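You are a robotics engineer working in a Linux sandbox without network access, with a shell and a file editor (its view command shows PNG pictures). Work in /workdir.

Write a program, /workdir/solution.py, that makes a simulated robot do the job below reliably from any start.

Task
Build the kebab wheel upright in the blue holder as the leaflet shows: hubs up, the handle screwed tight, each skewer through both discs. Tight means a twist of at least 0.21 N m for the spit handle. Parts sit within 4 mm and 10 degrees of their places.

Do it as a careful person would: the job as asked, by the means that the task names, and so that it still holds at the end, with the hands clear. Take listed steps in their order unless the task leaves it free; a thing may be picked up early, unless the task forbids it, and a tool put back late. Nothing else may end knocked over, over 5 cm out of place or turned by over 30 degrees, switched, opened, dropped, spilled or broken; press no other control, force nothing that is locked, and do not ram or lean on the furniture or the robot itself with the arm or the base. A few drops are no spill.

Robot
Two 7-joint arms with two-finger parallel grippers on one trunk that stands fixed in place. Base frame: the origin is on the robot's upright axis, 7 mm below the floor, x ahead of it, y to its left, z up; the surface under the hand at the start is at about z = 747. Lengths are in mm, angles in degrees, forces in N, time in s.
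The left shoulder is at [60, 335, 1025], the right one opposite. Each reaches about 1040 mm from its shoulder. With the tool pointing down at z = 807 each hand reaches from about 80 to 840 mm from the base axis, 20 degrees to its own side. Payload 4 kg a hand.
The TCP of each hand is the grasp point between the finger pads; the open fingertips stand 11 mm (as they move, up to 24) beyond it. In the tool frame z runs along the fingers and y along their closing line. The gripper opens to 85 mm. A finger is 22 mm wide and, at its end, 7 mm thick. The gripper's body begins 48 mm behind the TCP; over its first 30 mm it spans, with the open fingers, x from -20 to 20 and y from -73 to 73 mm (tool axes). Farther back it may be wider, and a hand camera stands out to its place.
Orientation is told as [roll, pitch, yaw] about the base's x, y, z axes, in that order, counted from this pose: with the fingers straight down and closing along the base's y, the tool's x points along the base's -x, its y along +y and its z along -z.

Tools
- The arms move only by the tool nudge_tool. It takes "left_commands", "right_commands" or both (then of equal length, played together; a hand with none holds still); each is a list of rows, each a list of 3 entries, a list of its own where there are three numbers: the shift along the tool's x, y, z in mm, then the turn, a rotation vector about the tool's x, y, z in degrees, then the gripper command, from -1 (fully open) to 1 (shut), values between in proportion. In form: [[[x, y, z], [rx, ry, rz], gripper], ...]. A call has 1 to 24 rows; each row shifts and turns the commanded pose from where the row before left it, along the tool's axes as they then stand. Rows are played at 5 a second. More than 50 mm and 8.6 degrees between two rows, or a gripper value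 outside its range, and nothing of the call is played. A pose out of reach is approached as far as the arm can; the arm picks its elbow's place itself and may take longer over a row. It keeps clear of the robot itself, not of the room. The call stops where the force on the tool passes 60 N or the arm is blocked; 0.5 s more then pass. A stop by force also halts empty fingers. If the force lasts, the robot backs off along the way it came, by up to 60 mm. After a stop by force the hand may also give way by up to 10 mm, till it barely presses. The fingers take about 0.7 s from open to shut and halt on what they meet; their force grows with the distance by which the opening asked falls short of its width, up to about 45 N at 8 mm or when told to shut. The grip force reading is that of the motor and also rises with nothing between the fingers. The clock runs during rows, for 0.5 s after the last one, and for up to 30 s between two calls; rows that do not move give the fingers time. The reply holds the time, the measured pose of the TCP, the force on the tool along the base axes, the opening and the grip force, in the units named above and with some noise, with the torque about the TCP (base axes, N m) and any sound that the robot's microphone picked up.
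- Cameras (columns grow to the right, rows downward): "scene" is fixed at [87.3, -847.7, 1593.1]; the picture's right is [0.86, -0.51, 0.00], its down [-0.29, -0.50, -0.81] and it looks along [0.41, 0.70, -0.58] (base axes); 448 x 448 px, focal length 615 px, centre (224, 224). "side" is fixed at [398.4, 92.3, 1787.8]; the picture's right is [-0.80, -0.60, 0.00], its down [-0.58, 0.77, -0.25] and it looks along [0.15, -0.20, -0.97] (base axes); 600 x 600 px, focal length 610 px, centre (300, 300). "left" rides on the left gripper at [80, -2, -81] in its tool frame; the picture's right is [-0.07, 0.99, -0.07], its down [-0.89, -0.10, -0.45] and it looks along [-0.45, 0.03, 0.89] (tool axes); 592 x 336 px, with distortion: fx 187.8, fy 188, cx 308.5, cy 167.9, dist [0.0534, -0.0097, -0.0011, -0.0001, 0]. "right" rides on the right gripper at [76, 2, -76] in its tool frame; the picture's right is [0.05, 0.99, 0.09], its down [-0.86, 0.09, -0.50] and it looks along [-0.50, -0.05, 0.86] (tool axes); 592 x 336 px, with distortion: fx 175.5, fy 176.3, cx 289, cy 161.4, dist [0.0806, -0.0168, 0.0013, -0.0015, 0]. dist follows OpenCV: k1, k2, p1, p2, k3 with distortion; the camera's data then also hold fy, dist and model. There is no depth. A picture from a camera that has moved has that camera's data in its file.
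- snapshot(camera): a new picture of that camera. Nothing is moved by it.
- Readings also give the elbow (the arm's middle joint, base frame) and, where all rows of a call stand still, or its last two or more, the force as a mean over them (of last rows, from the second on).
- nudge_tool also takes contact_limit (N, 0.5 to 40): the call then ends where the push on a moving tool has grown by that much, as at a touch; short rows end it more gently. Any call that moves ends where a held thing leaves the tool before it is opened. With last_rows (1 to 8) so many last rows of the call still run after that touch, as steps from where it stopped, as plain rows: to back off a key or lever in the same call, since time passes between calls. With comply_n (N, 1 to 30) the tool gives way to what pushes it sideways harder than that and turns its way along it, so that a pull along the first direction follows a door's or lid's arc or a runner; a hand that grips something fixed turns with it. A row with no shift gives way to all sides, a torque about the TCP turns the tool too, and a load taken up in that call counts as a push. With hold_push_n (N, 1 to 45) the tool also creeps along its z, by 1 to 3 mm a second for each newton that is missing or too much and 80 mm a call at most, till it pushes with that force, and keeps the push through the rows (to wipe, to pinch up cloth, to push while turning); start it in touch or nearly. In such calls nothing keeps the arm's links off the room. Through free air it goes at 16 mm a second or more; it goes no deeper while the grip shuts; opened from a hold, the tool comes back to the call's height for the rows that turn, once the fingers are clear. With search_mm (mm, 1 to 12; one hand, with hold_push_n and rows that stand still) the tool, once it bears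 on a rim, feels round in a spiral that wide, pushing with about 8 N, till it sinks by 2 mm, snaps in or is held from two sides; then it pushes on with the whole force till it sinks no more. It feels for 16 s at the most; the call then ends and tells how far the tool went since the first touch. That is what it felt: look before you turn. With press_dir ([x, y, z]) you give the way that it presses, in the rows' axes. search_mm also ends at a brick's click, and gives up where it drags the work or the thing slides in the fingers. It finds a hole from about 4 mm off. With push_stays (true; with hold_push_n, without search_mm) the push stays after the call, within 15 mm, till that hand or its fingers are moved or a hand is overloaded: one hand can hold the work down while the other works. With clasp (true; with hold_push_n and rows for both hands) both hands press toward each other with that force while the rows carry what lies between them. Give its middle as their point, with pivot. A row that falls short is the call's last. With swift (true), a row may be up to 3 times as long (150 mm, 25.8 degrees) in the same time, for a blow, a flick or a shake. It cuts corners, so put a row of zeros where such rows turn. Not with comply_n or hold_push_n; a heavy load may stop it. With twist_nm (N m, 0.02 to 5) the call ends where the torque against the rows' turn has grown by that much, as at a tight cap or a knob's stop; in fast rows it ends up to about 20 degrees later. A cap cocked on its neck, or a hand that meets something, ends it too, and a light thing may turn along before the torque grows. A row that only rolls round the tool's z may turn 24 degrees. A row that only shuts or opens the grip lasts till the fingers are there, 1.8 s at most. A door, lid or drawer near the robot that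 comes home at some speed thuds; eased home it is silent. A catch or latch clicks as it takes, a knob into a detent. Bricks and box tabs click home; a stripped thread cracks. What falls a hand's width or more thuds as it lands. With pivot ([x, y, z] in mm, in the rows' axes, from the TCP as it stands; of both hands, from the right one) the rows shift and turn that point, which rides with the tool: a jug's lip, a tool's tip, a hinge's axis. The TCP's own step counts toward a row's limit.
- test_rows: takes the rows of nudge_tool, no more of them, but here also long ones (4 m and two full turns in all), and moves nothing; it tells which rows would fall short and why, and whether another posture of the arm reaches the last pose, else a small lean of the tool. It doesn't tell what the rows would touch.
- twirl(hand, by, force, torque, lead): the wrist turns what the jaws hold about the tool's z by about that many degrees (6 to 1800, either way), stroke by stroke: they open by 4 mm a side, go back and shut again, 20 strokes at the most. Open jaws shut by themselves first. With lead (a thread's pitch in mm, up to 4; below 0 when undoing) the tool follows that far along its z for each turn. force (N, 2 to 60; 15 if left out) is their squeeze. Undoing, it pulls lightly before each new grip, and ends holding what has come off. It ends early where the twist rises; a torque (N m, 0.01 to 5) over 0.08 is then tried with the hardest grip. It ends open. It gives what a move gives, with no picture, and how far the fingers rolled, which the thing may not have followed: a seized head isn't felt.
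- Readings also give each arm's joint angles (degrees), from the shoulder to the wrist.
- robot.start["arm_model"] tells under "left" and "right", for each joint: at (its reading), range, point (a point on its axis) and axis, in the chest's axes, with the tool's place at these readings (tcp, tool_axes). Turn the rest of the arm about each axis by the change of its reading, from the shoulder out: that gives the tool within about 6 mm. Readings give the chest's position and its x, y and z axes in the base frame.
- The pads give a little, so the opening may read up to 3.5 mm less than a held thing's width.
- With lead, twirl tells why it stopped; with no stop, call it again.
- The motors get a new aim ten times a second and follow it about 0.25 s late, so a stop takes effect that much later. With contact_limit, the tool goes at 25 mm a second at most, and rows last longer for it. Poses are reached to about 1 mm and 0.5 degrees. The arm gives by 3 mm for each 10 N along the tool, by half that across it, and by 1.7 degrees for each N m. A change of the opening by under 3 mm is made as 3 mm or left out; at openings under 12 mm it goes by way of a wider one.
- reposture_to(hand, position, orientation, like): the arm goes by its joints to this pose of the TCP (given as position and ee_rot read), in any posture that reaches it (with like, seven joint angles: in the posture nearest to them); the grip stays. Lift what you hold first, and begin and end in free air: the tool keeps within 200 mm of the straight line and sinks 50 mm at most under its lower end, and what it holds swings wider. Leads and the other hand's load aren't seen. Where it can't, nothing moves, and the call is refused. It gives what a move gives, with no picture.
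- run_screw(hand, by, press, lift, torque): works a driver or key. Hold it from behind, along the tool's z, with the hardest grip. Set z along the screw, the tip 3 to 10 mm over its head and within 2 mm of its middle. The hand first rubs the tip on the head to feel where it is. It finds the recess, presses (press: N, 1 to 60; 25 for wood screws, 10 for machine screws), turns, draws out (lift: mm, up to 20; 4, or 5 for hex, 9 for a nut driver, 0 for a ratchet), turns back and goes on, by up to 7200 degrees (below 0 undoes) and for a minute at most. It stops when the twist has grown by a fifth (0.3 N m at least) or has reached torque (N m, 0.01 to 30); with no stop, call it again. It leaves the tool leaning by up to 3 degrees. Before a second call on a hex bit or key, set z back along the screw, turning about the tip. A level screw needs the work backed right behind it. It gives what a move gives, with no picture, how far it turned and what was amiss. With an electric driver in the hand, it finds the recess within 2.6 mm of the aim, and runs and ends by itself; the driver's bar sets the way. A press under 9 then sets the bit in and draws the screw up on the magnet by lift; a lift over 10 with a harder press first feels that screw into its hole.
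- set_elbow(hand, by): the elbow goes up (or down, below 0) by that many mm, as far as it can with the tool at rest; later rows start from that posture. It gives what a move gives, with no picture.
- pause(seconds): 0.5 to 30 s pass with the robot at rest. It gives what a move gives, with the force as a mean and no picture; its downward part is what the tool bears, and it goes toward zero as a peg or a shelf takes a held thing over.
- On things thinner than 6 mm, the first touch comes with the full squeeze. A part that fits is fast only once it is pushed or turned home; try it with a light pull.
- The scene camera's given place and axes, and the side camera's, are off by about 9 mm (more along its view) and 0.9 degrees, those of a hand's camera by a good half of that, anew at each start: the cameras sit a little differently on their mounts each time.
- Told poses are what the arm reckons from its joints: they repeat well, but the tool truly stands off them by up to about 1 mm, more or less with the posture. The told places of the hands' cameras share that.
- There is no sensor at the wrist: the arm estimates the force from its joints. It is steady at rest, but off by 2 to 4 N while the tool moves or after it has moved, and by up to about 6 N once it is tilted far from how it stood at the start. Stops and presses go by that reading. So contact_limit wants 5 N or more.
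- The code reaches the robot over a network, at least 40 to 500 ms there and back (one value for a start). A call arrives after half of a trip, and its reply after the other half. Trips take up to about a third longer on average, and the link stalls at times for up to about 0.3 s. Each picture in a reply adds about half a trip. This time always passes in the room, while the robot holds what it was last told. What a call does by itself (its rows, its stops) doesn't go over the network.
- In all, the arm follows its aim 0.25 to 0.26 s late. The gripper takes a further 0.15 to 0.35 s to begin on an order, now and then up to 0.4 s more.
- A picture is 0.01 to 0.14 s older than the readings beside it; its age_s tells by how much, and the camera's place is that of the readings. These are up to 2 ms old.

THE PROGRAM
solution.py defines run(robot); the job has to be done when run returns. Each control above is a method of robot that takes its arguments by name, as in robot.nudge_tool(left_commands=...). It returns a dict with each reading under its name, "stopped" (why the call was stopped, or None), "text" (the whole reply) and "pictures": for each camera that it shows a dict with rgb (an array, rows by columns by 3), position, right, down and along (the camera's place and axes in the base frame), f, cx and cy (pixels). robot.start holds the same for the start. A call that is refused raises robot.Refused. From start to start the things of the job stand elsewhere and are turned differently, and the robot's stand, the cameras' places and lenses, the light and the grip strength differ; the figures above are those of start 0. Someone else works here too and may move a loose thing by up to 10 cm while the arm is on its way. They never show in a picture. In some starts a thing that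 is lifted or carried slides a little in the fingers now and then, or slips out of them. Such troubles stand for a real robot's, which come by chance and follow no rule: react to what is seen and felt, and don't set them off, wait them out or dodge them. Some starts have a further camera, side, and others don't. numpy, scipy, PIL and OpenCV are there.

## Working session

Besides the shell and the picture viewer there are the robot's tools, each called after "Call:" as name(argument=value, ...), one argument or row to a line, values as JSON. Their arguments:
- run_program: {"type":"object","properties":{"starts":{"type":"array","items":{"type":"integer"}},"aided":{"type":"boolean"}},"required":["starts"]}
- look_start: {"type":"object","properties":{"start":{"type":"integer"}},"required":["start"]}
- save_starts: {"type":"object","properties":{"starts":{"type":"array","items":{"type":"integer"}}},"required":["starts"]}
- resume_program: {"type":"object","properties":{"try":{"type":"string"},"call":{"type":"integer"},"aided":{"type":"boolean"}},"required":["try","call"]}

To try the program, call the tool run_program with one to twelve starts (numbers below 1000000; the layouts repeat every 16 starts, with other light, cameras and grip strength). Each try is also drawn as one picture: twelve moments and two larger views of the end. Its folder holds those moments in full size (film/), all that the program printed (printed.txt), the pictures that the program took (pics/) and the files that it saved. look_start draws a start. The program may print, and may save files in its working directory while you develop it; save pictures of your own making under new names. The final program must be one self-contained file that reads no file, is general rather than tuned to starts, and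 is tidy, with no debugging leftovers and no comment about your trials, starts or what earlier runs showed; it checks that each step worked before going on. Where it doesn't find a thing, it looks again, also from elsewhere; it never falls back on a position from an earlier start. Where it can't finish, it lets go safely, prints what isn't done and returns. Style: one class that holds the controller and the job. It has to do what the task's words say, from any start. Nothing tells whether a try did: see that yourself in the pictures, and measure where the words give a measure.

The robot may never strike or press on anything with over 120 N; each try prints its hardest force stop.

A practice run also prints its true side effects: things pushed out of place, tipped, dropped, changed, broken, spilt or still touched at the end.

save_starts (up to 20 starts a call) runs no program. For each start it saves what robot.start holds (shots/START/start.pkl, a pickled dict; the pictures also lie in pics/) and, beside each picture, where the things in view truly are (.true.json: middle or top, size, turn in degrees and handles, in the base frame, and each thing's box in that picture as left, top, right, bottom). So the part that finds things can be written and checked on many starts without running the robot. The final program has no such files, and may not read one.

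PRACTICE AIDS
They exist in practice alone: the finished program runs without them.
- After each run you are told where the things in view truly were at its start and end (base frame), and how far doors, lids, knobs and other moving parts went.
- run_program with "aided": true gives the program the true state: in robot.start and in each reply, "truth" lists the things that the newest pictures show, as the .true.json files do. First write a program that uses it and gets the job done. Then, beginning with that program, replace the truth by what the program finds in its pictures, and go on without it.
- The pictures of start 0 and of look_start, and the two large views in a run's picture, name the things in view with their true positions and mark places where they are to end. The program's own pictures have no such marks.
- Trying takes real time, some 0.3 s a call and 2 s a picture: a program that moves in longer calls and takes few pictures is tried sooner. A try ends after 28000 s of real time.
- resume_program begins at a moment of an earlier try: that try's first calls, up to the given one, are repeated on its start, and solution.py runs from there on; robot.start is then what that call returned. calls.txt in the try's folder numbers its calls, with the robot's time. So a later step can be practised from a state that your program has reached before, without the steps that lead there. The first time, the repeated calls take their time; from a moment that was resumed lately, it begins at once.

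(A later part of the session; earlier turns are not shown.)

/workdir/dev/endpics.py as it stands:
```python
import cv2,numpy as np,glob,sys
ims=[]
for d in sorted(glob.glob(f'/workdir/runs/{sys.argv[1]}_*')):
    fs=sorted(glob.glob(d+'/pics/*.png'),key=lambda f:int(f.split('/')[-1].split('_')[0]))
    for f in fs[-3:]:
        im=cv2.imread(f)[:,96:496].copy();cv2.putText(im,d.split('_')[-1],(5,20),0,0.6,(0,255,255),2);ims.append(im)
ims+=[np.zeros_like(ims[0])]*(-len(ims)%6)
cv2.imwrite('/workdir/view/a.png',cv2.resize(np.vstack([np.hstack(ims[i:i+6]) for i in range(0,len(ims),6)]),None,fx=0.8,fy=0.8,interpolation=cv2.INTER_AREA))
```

View /workdir/view/a.png

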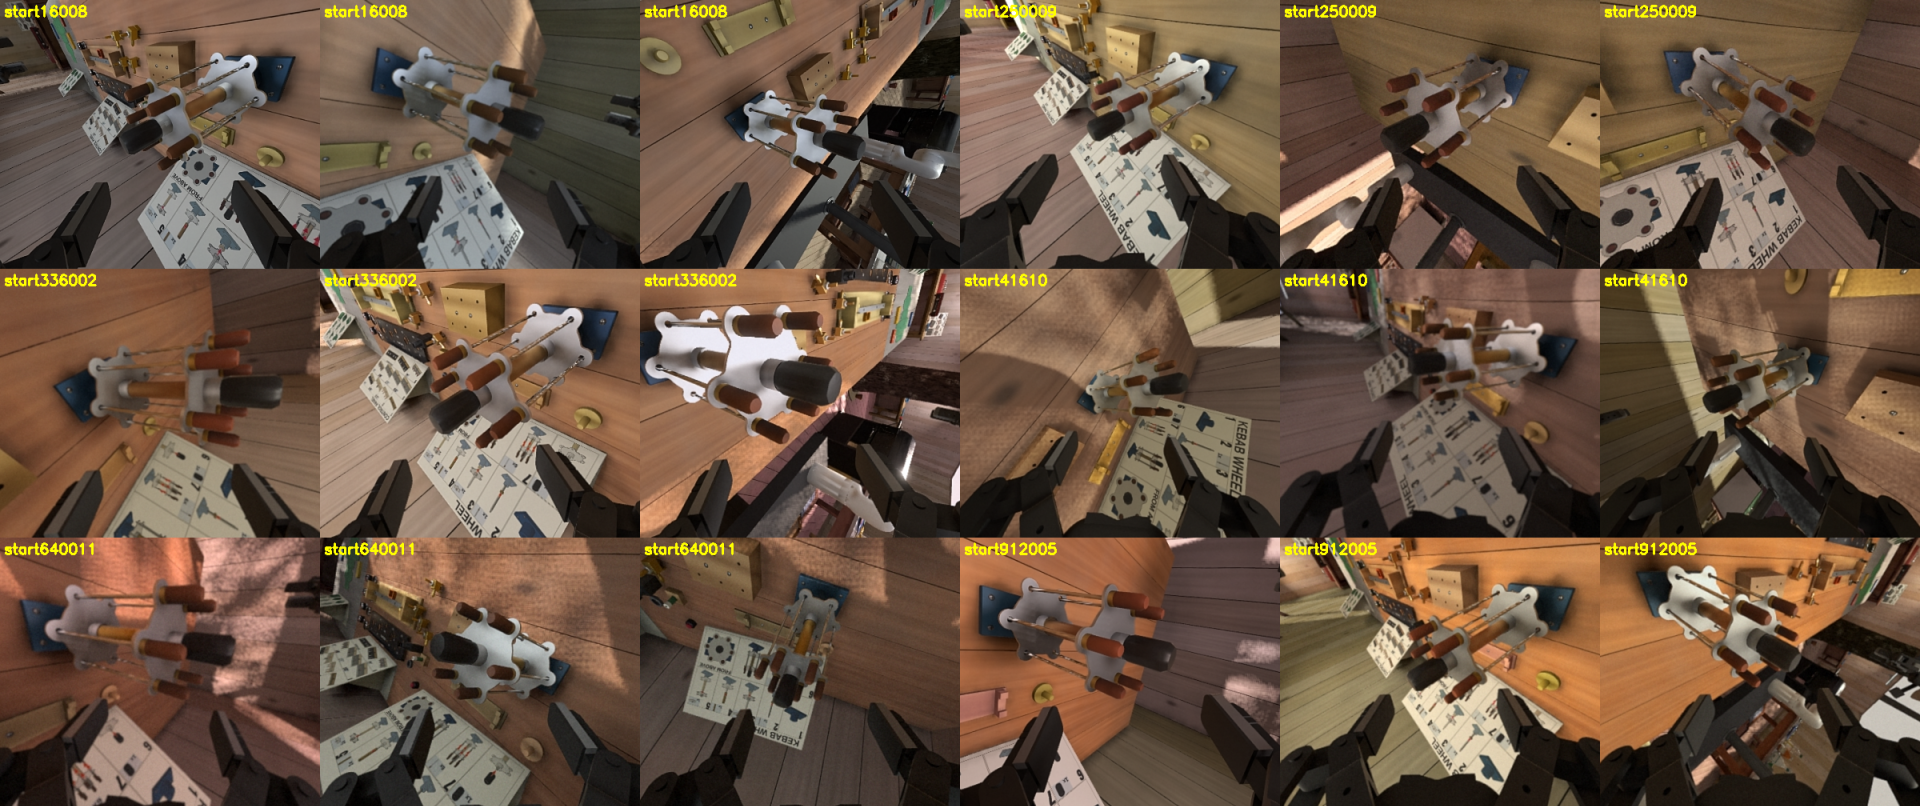

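View /workdir/view/b.png

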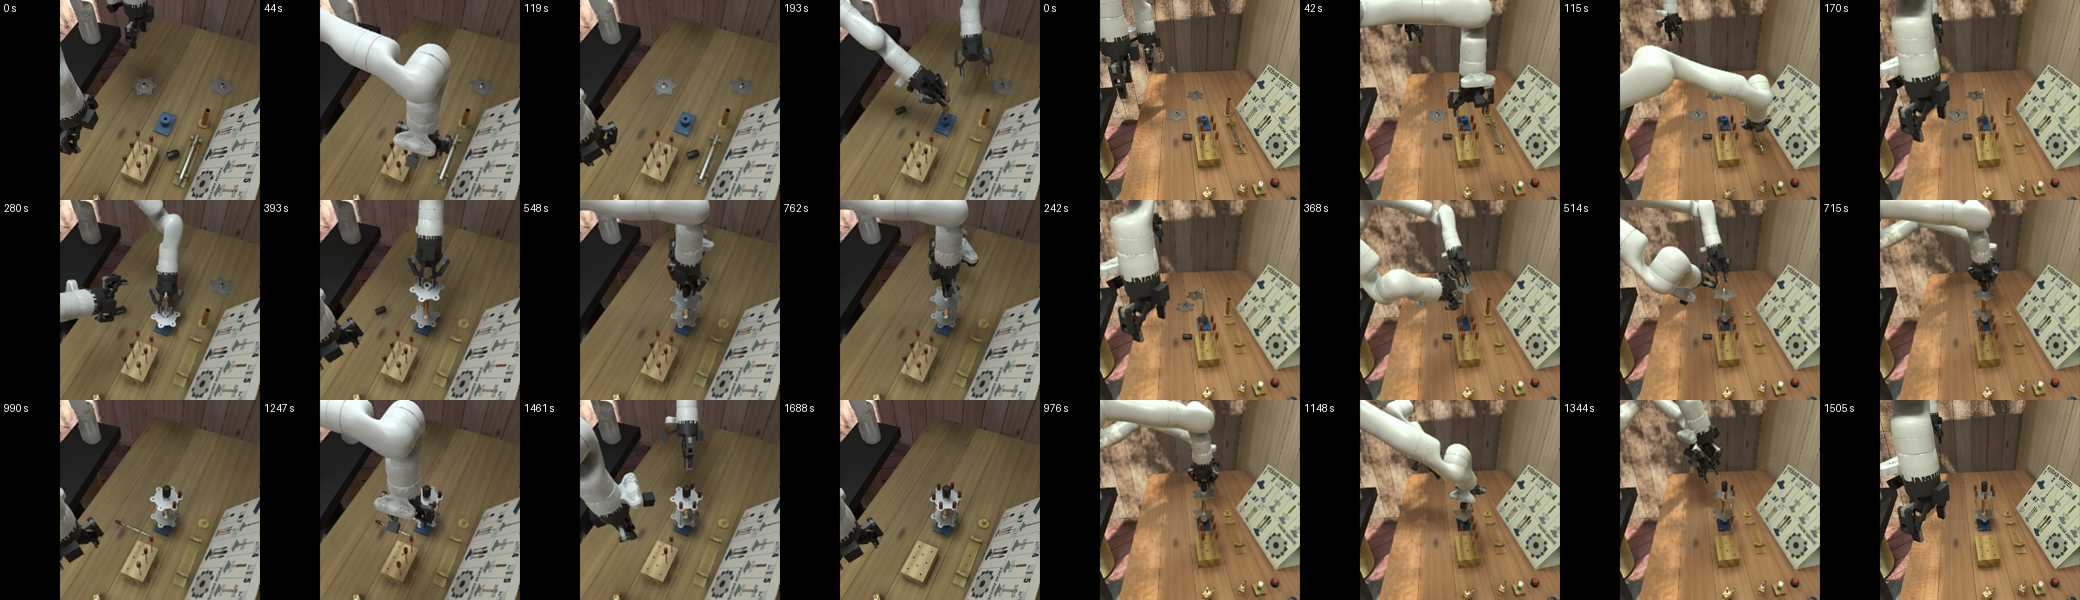

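Call:
run_program(
  starts=[3212,720013,4814,560015,128000,24001],
)

```text
start 3212: the program ran to its end; ended at 1640 s after 617 calls; force stops 0; side effects: none; picture: runs/042_start3212/film.png
truly, at the start (base frame, mm): spit rod middle [785.0, -117.0, 758.0], turned -2.0 degrees; skewer disc middle [553.0, 276.0, 743.0], turned 69.0 degrees; skewer disc middle [700.0, 224.0, 743.0], turned 7.0 degrees; spacer sleeve middle [795.0, 54.0, 792.0], turned -92.0 degrees; kebab skewer middle [605.0, -154.0, 825.0], turned -92.0 degrees; kebab skewer middle [655.0, -156.0, 825.0], turned -92.0 degrees; kebab skewer middle [604.0, -199.0, 825.0], turned -92.0 degrees; kebab skewer middle [654.0, -201.0, 825.0], turned -92.0 degrees; kebab skewer middle [602.0, -246.0, 825.0], turned -92.0 degrees; kebab skewer middle [652.0, -248.0, 825.0], turned -92.0 degrees; spit handle middle [681.0, -118.0, 748.0], turned -20.0 degrees; gas valve middle [585.0, -372.0, 766.0], turned -140.0 degrees; gas valve middle [677.0, -357.0, 766.0], turned -90.0 degrees; gas valve middle [622.0, -456.0, 766.0], turned -50.0 degrees; gas valve middle [671.0, -496.0, 766.0], turned -40.0 degrees
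truly, at the end (base frame, mm): spit rod middle [649.0, -7.0, 850.0], turned -33.0 degrees; skewer disc middle [649.0, -7.0, 930.0], turned 87.0 degrees; skewer disc middle [648.0, -7.0, 811.0], turned 27.0 degrees; spacer sleeve middle [649.0, -7.0, 871.0], turned -110.0 degrees; kebab skewer middle [690.0, 14.0, 872.0], turned -104.0 degrees; kebab skewer middle [652.0, 40.0, 872.0], turned -105.0 degrees; kebab skewer middle [687.0, -33.0, 872.0], turned 30.0 degrees; kebab skewer middle [608.0, -28.0, 873.0], turned -30.0 degrees; kebab skewer middle [647.0, -54.0, 872.0], turned -1.0 degrees; kebab skewer middle [610.0, 18.0, 873.0], turned -150.0 degrees; spit handle middle [649.0, -7.0, 962.0], turned 61.0 degrees; gas valve middle [585.0, -372.0, 766.0], turned -140.0 degrees; gas valve middle [622.0, -456.0, 766.0], turned -50.0 degrees; gas valve middle [677.0, -357.0, 766.0], turned -90.0 degrees; gas valve middle [671.0, -496.0, 766.0], turned -40.0 degrees; igniter module middle [765.0, -456.0, 771.0], turned -87.0 degrees
The wheel is built; its handle took 0.40 N m.

start 720013: the program ran to its end; ended at 1275 s after 525 calls; force stops 0; side effects: none; picture: runs/042_start720013/film.png
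truly, at the start (base frame, mm): spit rod middle [770.0, -70.0, 769.0], turned 5.0 degrees; skewer disc middle [504.0, 160.0, 754.0], turned 180.0 degrees; skewer disc middle [736.0, 361.0, 754.0], turned -27.0 degrees; spacer sleeve middle [761.0, 100.0, 803.0], turned -85.0 degrees; kebab skewer middle [594.0, -128.0, 836.0], turned -85.0 degrees; kebab skewer middle [644.0, -124.0, 836.0], turned -85.0 degrees; kebab skewer middle [599.0, -173.0, 836.0], turned -85.0 degrees; kebab skewer middle [648.0, -169.0, 836.0], turned -85.0 degrees; kebab skewer middle [603.0, -220.0, 836.0], turned -85.0 degrees; kebab skewer middle [652.0, -216.0, 836.0], turned -85.0 degrees; spit handle middle [508.0, 44.0, 759.0], turned 16.0 degrees; gas valve middle [551.0, -384.0, 777.0], turned -97.0 degrees; gas valve middle [730.0, -361.0, 777.0], turned -99.0 degrees; gas valve middle [644.0, -449.0, 777.0], turned -69.0 degrees; igniter cell middle [797.0, -343.0, 774.0], turned -85.0 degrees; gas valve middle [721.0, -463.0, 777.0], turned -85.0 degrees
truly, at the end (base frame, mm): spit rod middle [622.0, 24.0, 861.0], turned -27.0 degrees; skewer disc middle [621.0, 24.0, 822.0], turned -149.0 degrees; skewer disc middle [622.0, 24.0, 941.0], turned -147.0 degrees; spacer sleeve middle [622.0, 24.0, 882.0], turned -96.0 degrees; kebab skewer middle [661.0, 49.0, 884.0], turned -120.0 degrees; kebab skewer middle [621.0, 70.0, 884.0], turned -120.0 degrees; kebab skewer middle [623.0, -21.0, 884.0], turned -29.0 degrees; kebab skewer middle [584.0, 0.0, 884.0], turned -30.0 degrees; kebab skewer middle [662.0, 3.0, 884.0], turned -75.0 degrees; kebab skewer middle [582.0, 46.0, 884.0], turned -149.0 degrees; spit handle middle [622.0, 24.0, 973.0], turned 82.0 degrees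; gas valve middle [551.0, -384.0, 777.0], turned -97.0 degrees; gas valve middle [644.0, -449.0, 777.0], turned -69.0 degrees; gas valve middle [730.0, -361.0, 777.0], turned -99.0 degrees; gas valve middle [721.0, -463.0, 777.0], turned -85.0 degrees; igniter cell middle [797.0, -343.0, 774.0], turned -85.0 degrees
The wheel is built; its handle took 0.42 N m.

start 4814: the program ran to its end; ended at 1387 s after 603 calls; force stops 0; side effects: none; picture: runs/042_start4814/film.png
truly, at the start (base frame, mm): spit rod middle [747.0, -74.0, 764.0], turned -6.0 degrees; skewer disc middle [595.0, 251.0, 749.0], turned -165.0 degrees; skewer disc middle [752.0, 207.0, 749.0], turned 109.0 degrees; spacer sleeve middle [770.0, 95.0, 797.0], turned -96.0 degrees; kebab skewer middle [564.0, -98.0, 831.0], turned -96.0 degrees; kebab skewer middle [614.0, -103.0, 831.0], turned -96.0 degrees; kebab skewer middle [560.0, -143.0, 830.0], turned -96.0 degrees; kebab skewer middle [610.0, -148.0, 830.0], turned -96.0 degrees; kebab skewer middle [555.0, -190.0, 830.0], turned -96.0 degrees; kebab skewer middle [605.0, -195.0, 830.0], turned -96.0 degrees; spit handle middle [526.0, 117.0, 753.0], turned -25.0 degrees; gas valve middle [530.0, -326.0, 771.0], turned -100.0 degrees; gas valve middle [623.0, -335.0, 771.0], turned -145.0 degrees; gas valve middle [562.0, -393.0, 771.0], turned -66.0 degrees; gas valve middle [606.0, -433.0, 771.0], turned -65.0 degrees; igniter cell middle [723.0, -347.0, 769.0], turned -96.0 degrees
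truly, at the end (base frame, mm): spit rod middle [619.0, 46.0, 855.0], turned 22.0 degrees; skewer disc middle [619.0, 46.0, 817.0], turned -158.0 degrees; skewer disc middle [619.0, 46.0, 936.0], turned 142.0 degrees; spacer sleeve middle [620.0, 45.0, 876.0], turned -102.0 degrees; kebab skewer middle [662.0, 63.0, 878.0], turned -120.0 degrees; kebab skewer middle [626.0, 91.0, 878.0], turned -121.0 degrees; kebab skewer middle [583.0, 75.0, 878.0], turned -61.0 degrees; kebab skewer middle [578.0, 30.0, 878.0], turned -14.0 degrees; kebab skewer middle [656.0, 18.0, 878.0], turned -76.0 degrees; kebab skewer middle [612.0, -1.0, 878.0], turned -136.0 degrees; spit handle middle [619.0, 46.0, 968.0], turned 64.0 degrees; gas valve middle [530.0, -326.0, 771.0], turned -100.0 degrees; gas valve middle [562.0, -393.0, 771.0], turned -66.0 degrees; gas valve middle [606.0, -433.0, 771.0], turned -65.0 degrees; gas valve middle [623.0, -335.0, 771.0], turned -145.0 degrees; igniter module middle [708.0, -434.0, 776.0], turned -115.0 degrees
Setback: the skewer disc slipped out of the fingers
The wheel is built; its handle took 0.46 N m.

start 560015: the program ran to its end; ended at 1624 s after 559 calls; force stops 0; side effects: none; picture: runs/042_start560015/film.png
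truly, at the start (base frame, mm): spit rod middle [747.0, -138.0, 772.0], turned -6.0 degrees; skewer disc middle [455.0, 19.0, 757.0], turned 159.0 degrees; skewer disc middle [812.0, 294.0, 757.0], turned -161.0 degrees; spacer sleeve middle [770.0, 31.0, 806.0], turned -96.0 degrees; kebab skewer middle [565.0, -163.0, 839.0], turned -96.0 degrees; kebab skewer middle [614.0, -168.0, 839.0], turned -96.0 degrees; kebab skewer middle [561.0, -208.0, 839.0], turned -96.0 degrees; kebab skewer middle [610.0, -213.0, 839.0], turned -96.0 degrees; kebab skewer middle [556.0, -255.0, 839.0], turned -96.0 degrees; kebab skewer middle [606.0, -260.0, 839.0], turned -96.0 degrees; spit handle middle [724.0, 144.0, 762.0], turned -102.0 degrees; gas valve middle [568.0, -368.0, 780.0], turned -76.0 degrees; gas valve middle [481.0, -488.0, 780.0], turned -102.0 degrees; gas valve middle [604.0, -433.0, 780.0], turned -85.0 degrees
truly, at the end (base frame, mm): spit rod middle [619.0, -19.0, 864.0], turned 23.0 degrees; skewer disc middle [619.0, -19.0, 825.0], turned -157.0 degrees; skewer disc middle [619.0, -19.0, 944.0], turned 143.0 degrees; spacer sleeve middle [619.0, -19.0, 885.0], turned -102.0 degrees; kebab skewer middle [662.0, -2.0, 886.0], turned -104.0 degrees; kebab skewer middle [577.0, -36.0, 887.0], turned -15.0 degrees; kebab skewer middle [656.0, -48.0, 886.0], turned 30.0 degrees; kebab skewer middle [625.0, 26.0, 886.0], turned -106.0 degrees; kebab skewer middle [614.0, -65.0, 887.0], turned -31.0 degrees; kebab skewer middle [584.0, 9.0, 886.0], turned -166.0 degrees; spit handle middle [619.0, -19.0, 976.0], turned 67.0 degrees; gas valve middle [568.0, -368.0, 780.0], turned -76.0 degrees; gas valve middle [481.0, -488.0, 780.0], turned -102.0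 degrees; gas valve middle [604.0, -433.0, 780.0], turned -85.0 degrees; gas valve middle [594.0, -521.0, 780.0], turned -133.0 degrees; igniter module middle [693.0, -451.0, 785.0], turned -49.0 degrees
Setback: the kebab skewer slipped out of the fingers
The wheel is built; its handle took 0.38 N m.

start 128000: the program ran to its end; ended at 1293 s after 523 calls; force stops 0; side effects: none; picture: runs/042_start128000/film.png
truly, at the start (base frame, mm): spit rod middle [707.0, -84.0, 772.0], turned -1.0 degrees; skewer disc middle [414.0, 43.0, 757.0], turned 84.0 degrees; skewer disc middle [618.0, 257.0, 757.0], turned -114.0 degrees; spacer sleeve middle [714.0, 87.0, 805.0], turned -91.0 degrees; kebab skewer middle [527.0, -125.0, 839.0], turned -91.0 degrees; kebab skewer middle [577.0, -126.0, 839.0], turned -91.0 degrees; kebab skewer middle [528.0, -170.0, 838.0], turned -90.0 degrees; kebab skewer middle [578.0, -171.0, 838.0], turned -90.0 degrees; kebab skewer middle [527.0, -217.0, 838.0], turned -91.0 degrees; kebab skewer middle [577.0, -218.0, 838.0], turned -91.0 degrees; spit handle middle [766.0, 15.0, 761.0], turned -58.0 degrees; gas valve middle [483.0, -364.0, 779.0], turned -38.0 degrees; gas valve middle [615.0, -348.0, 779.0], turned -100.0 degrees; gas valve middle [471.0, -430.0, 779.0], turned -58.0 degrees
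truly, at the end (base frame, mm): spit rod middle [568.0, 23.0, 863.0], turned 149.0 degrees; skewer disc middle [568.0, 23.0, 825.0], turned 150.0 degrees; skewer disc middle [568.0, 23.0, 944.0], turned -90.0 degrees; spacer sleeve middle [569.0, 23.0, 884.0], turned -122.0 degrees; kebab skewer middle [608.0, 46.0, 886.0], turned -118.0 degrees; kebab skewer middle [569.0, 68.0, 886.0], turned -89.0 degrees; kebab skewer middle [609.0, -1.0, 886.0], turned 46.0 degrees; kebab skewer middle [528.0, 45.0, 886.0], turned -30.0 degrees; kebab skewer middle [568.0, -22.0, 886.0], turned 30.0 degrees; kebab skewer middle [529.0, 1.0, 886.0], turned -89.0 degrees; spit handle middle [568.0, 23.0, 976.0], turned -46.0 degrees; gas valve middle [483.0, -364.0, 779.0], turned -38.0 degrees; gas valve middle [471.0, -430.0, 779.0], turned -58.0 degrees; gas valve middle [562.0, -468.0, 779.0], turned -60.0 degrees; gas valve middle [615.0, -348.0, 779.0], turned -100.0 degrees; igniter cell middle [710.0, -358.0, 777.0], turned -91.0 degrees
The wheel is built; its handle took 0.31 N m.

start 24001: the program ran to its end; ended at 1459 s after 563 calls; force stops 0; side effects: none; picture: runs/042_start24001/film.png
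truly, at the start (base frame, mm): spit rod middle [676.0, 0.0, 772.0], turned 0.0 degrees; skewer disc middle [424.0, 251.0, 757.0], turned -144.0 degrees; skewer disc middle [571.0, 256.0, 757.0], turned 65.0 degrees; spacer sleeve middle [680.0, 171.0, 805.0], turned -90.0 degrees; kebab skewer middle [497.0, -44.0, 839.0], turned -90.0 degrees; kebab skewer middle [547.0, -44.0, 839.0], turned -90.0 degrees; kebab skewer middle [497.0, -89.0, 838.0], turned -90.0 degrees; kebab skewer middle [547.0, -89.0, 838.0], turned -90.0 degrees; kebab skewer middle [498.0, -136.0, 838.0], turned -90.0 degrees; kebab skewer middle [548.0, -136.0, 838.0], turned -90.0 degrees; spit handle middle [465.0, 126.0, 761.0], turned 73.0 degrees; gas valve middle [510.0, -259.0, 779.0], turned -88.0 degrees; gas valve middle [531.0, -322.0, 779.0], turned -121.0 degrees; gas valve middle [504.0, -399.0, 779.0], turned -127.0 degrees; igniter cell middle [682.0, -274.0, 777.0], turned -90.0 degrees; gas valve middle [575.0, -387.0, 779.0], turned -75.0 degrees
truly, at the end (base frame, mm): spit rod middle [535.0, 105.0, 863.0], turned 148.0 degrees; skewer disc middle [535.0, 105.0, 944.0], turned -32.0 degrees; skewer disc middle [535.0, 105.0, 825.0], turned 88.0 degrees; spacer sleeve middle [535.0, 105.0, 884.0], turned -76.0 degrees; kebab skewer middle [576.0, 126.0, 886.0], turned -104.0 degrees; kebab skewer middle [497.0, 129.0, 886.0], turned -90.0 degrees; kebab skewer middle [495.0, 84.0, 886.0], turned 0.0 degrees; kebab skewer middle [538.0, 150.0, 886.0], turned -91.0 degrees; kebab skewer middle [534.0, 58.0, 886.0], turned -120.0 degrees; kebab skewer middle [575.0, 80.0, 886.0], turned -120.0 degrees; spit handle middle [535.0, 105.0, 976.0], turned -104.0 degrees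; gas valve middle [504.0, -399.0, 779.0], turned -127.0 degrees; gas valve middle [531.0, -322.0, 779.0], turned -121.0 degrees; gas valve middle [575.0, -387.0, 779.0], turned -75.0 degrees; gas valve middle [510.0, -259.0, 779.0], turned -88.0 degrees; igniter module middle [662.0, -370.0, 784.0], turned -49.0 degrees
Setback: the skewer disc slipped out of the fingers
The wheel is built; its handle took 0.38 N m.
```

```bash
cd /workdir && md5sum solution.py runs/041_start16008/solution.py runs/042_start3212/solution.py && python3 dev/endpics.py 042 && echo "leftovers:" && grep -n -i "truth\|pickle\|open(\|imwrite\|np.save\|np.load\|sleep\|TODO\|debug" solution.py; grep -n "^import\|^from\|^class\|print(" solution.py | cut -c1-110; echo "comments:"; grep -n "#" solution.py | grep -v "# -----" ; awk 'length>120' solution.py | wc -l
```

```text
7c87d6639125f3b20eb0ac5d6c5ccad7  solution.py
7c87d6639125f3b20eb0ac5d6c5ccad7  runs/041_start16008/solution.py
7c87d6639125f3b20eb0ac5d6c5ccad7  runs/042_start3212/solution.py
leftovers:
6:import itertools
7:from contextlib import suppress
8:from functools import lru_cache, partial
10:import cv2
11:import numpy as np
12:from numpy.linalg import inv, norm
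13:from scipy.spatial import ConvexHull
14:from scipy.spatial.transform import Rotation
19:class Record:
946:class Trouble(Exception):
950:class NoWay(Trouble):
954:class KebabWheel:
1836:                print(f"Setback: {trouble}")
1840:        print("Not done: " + "; ".join(left) if left else f"The wheel is built; its handle took {self.twi
comments:
525:BY_CHANCE, LIKELY, CLEAR, SURE = 0.15, 0.2, 0.24, 0.3  # how well an outline lies on edges
526:FINEST_SCALE = 0.75  # pixels per mm; a closer view tells no more, since the outlines are only so exact
0
```

View /workdir/view/a.png

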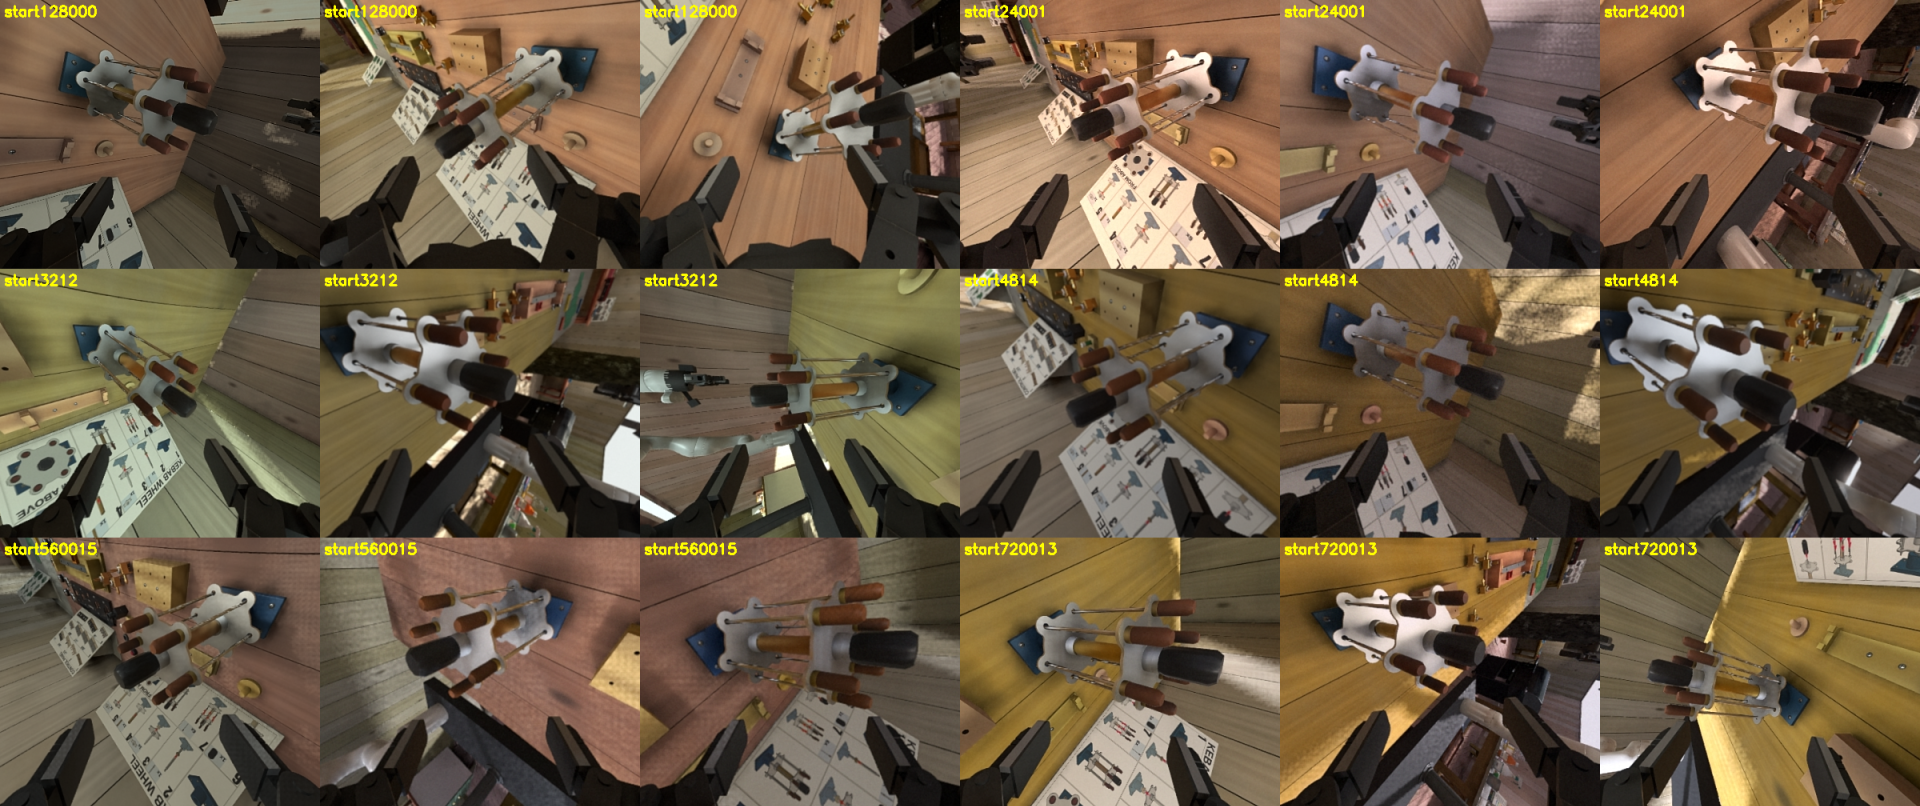

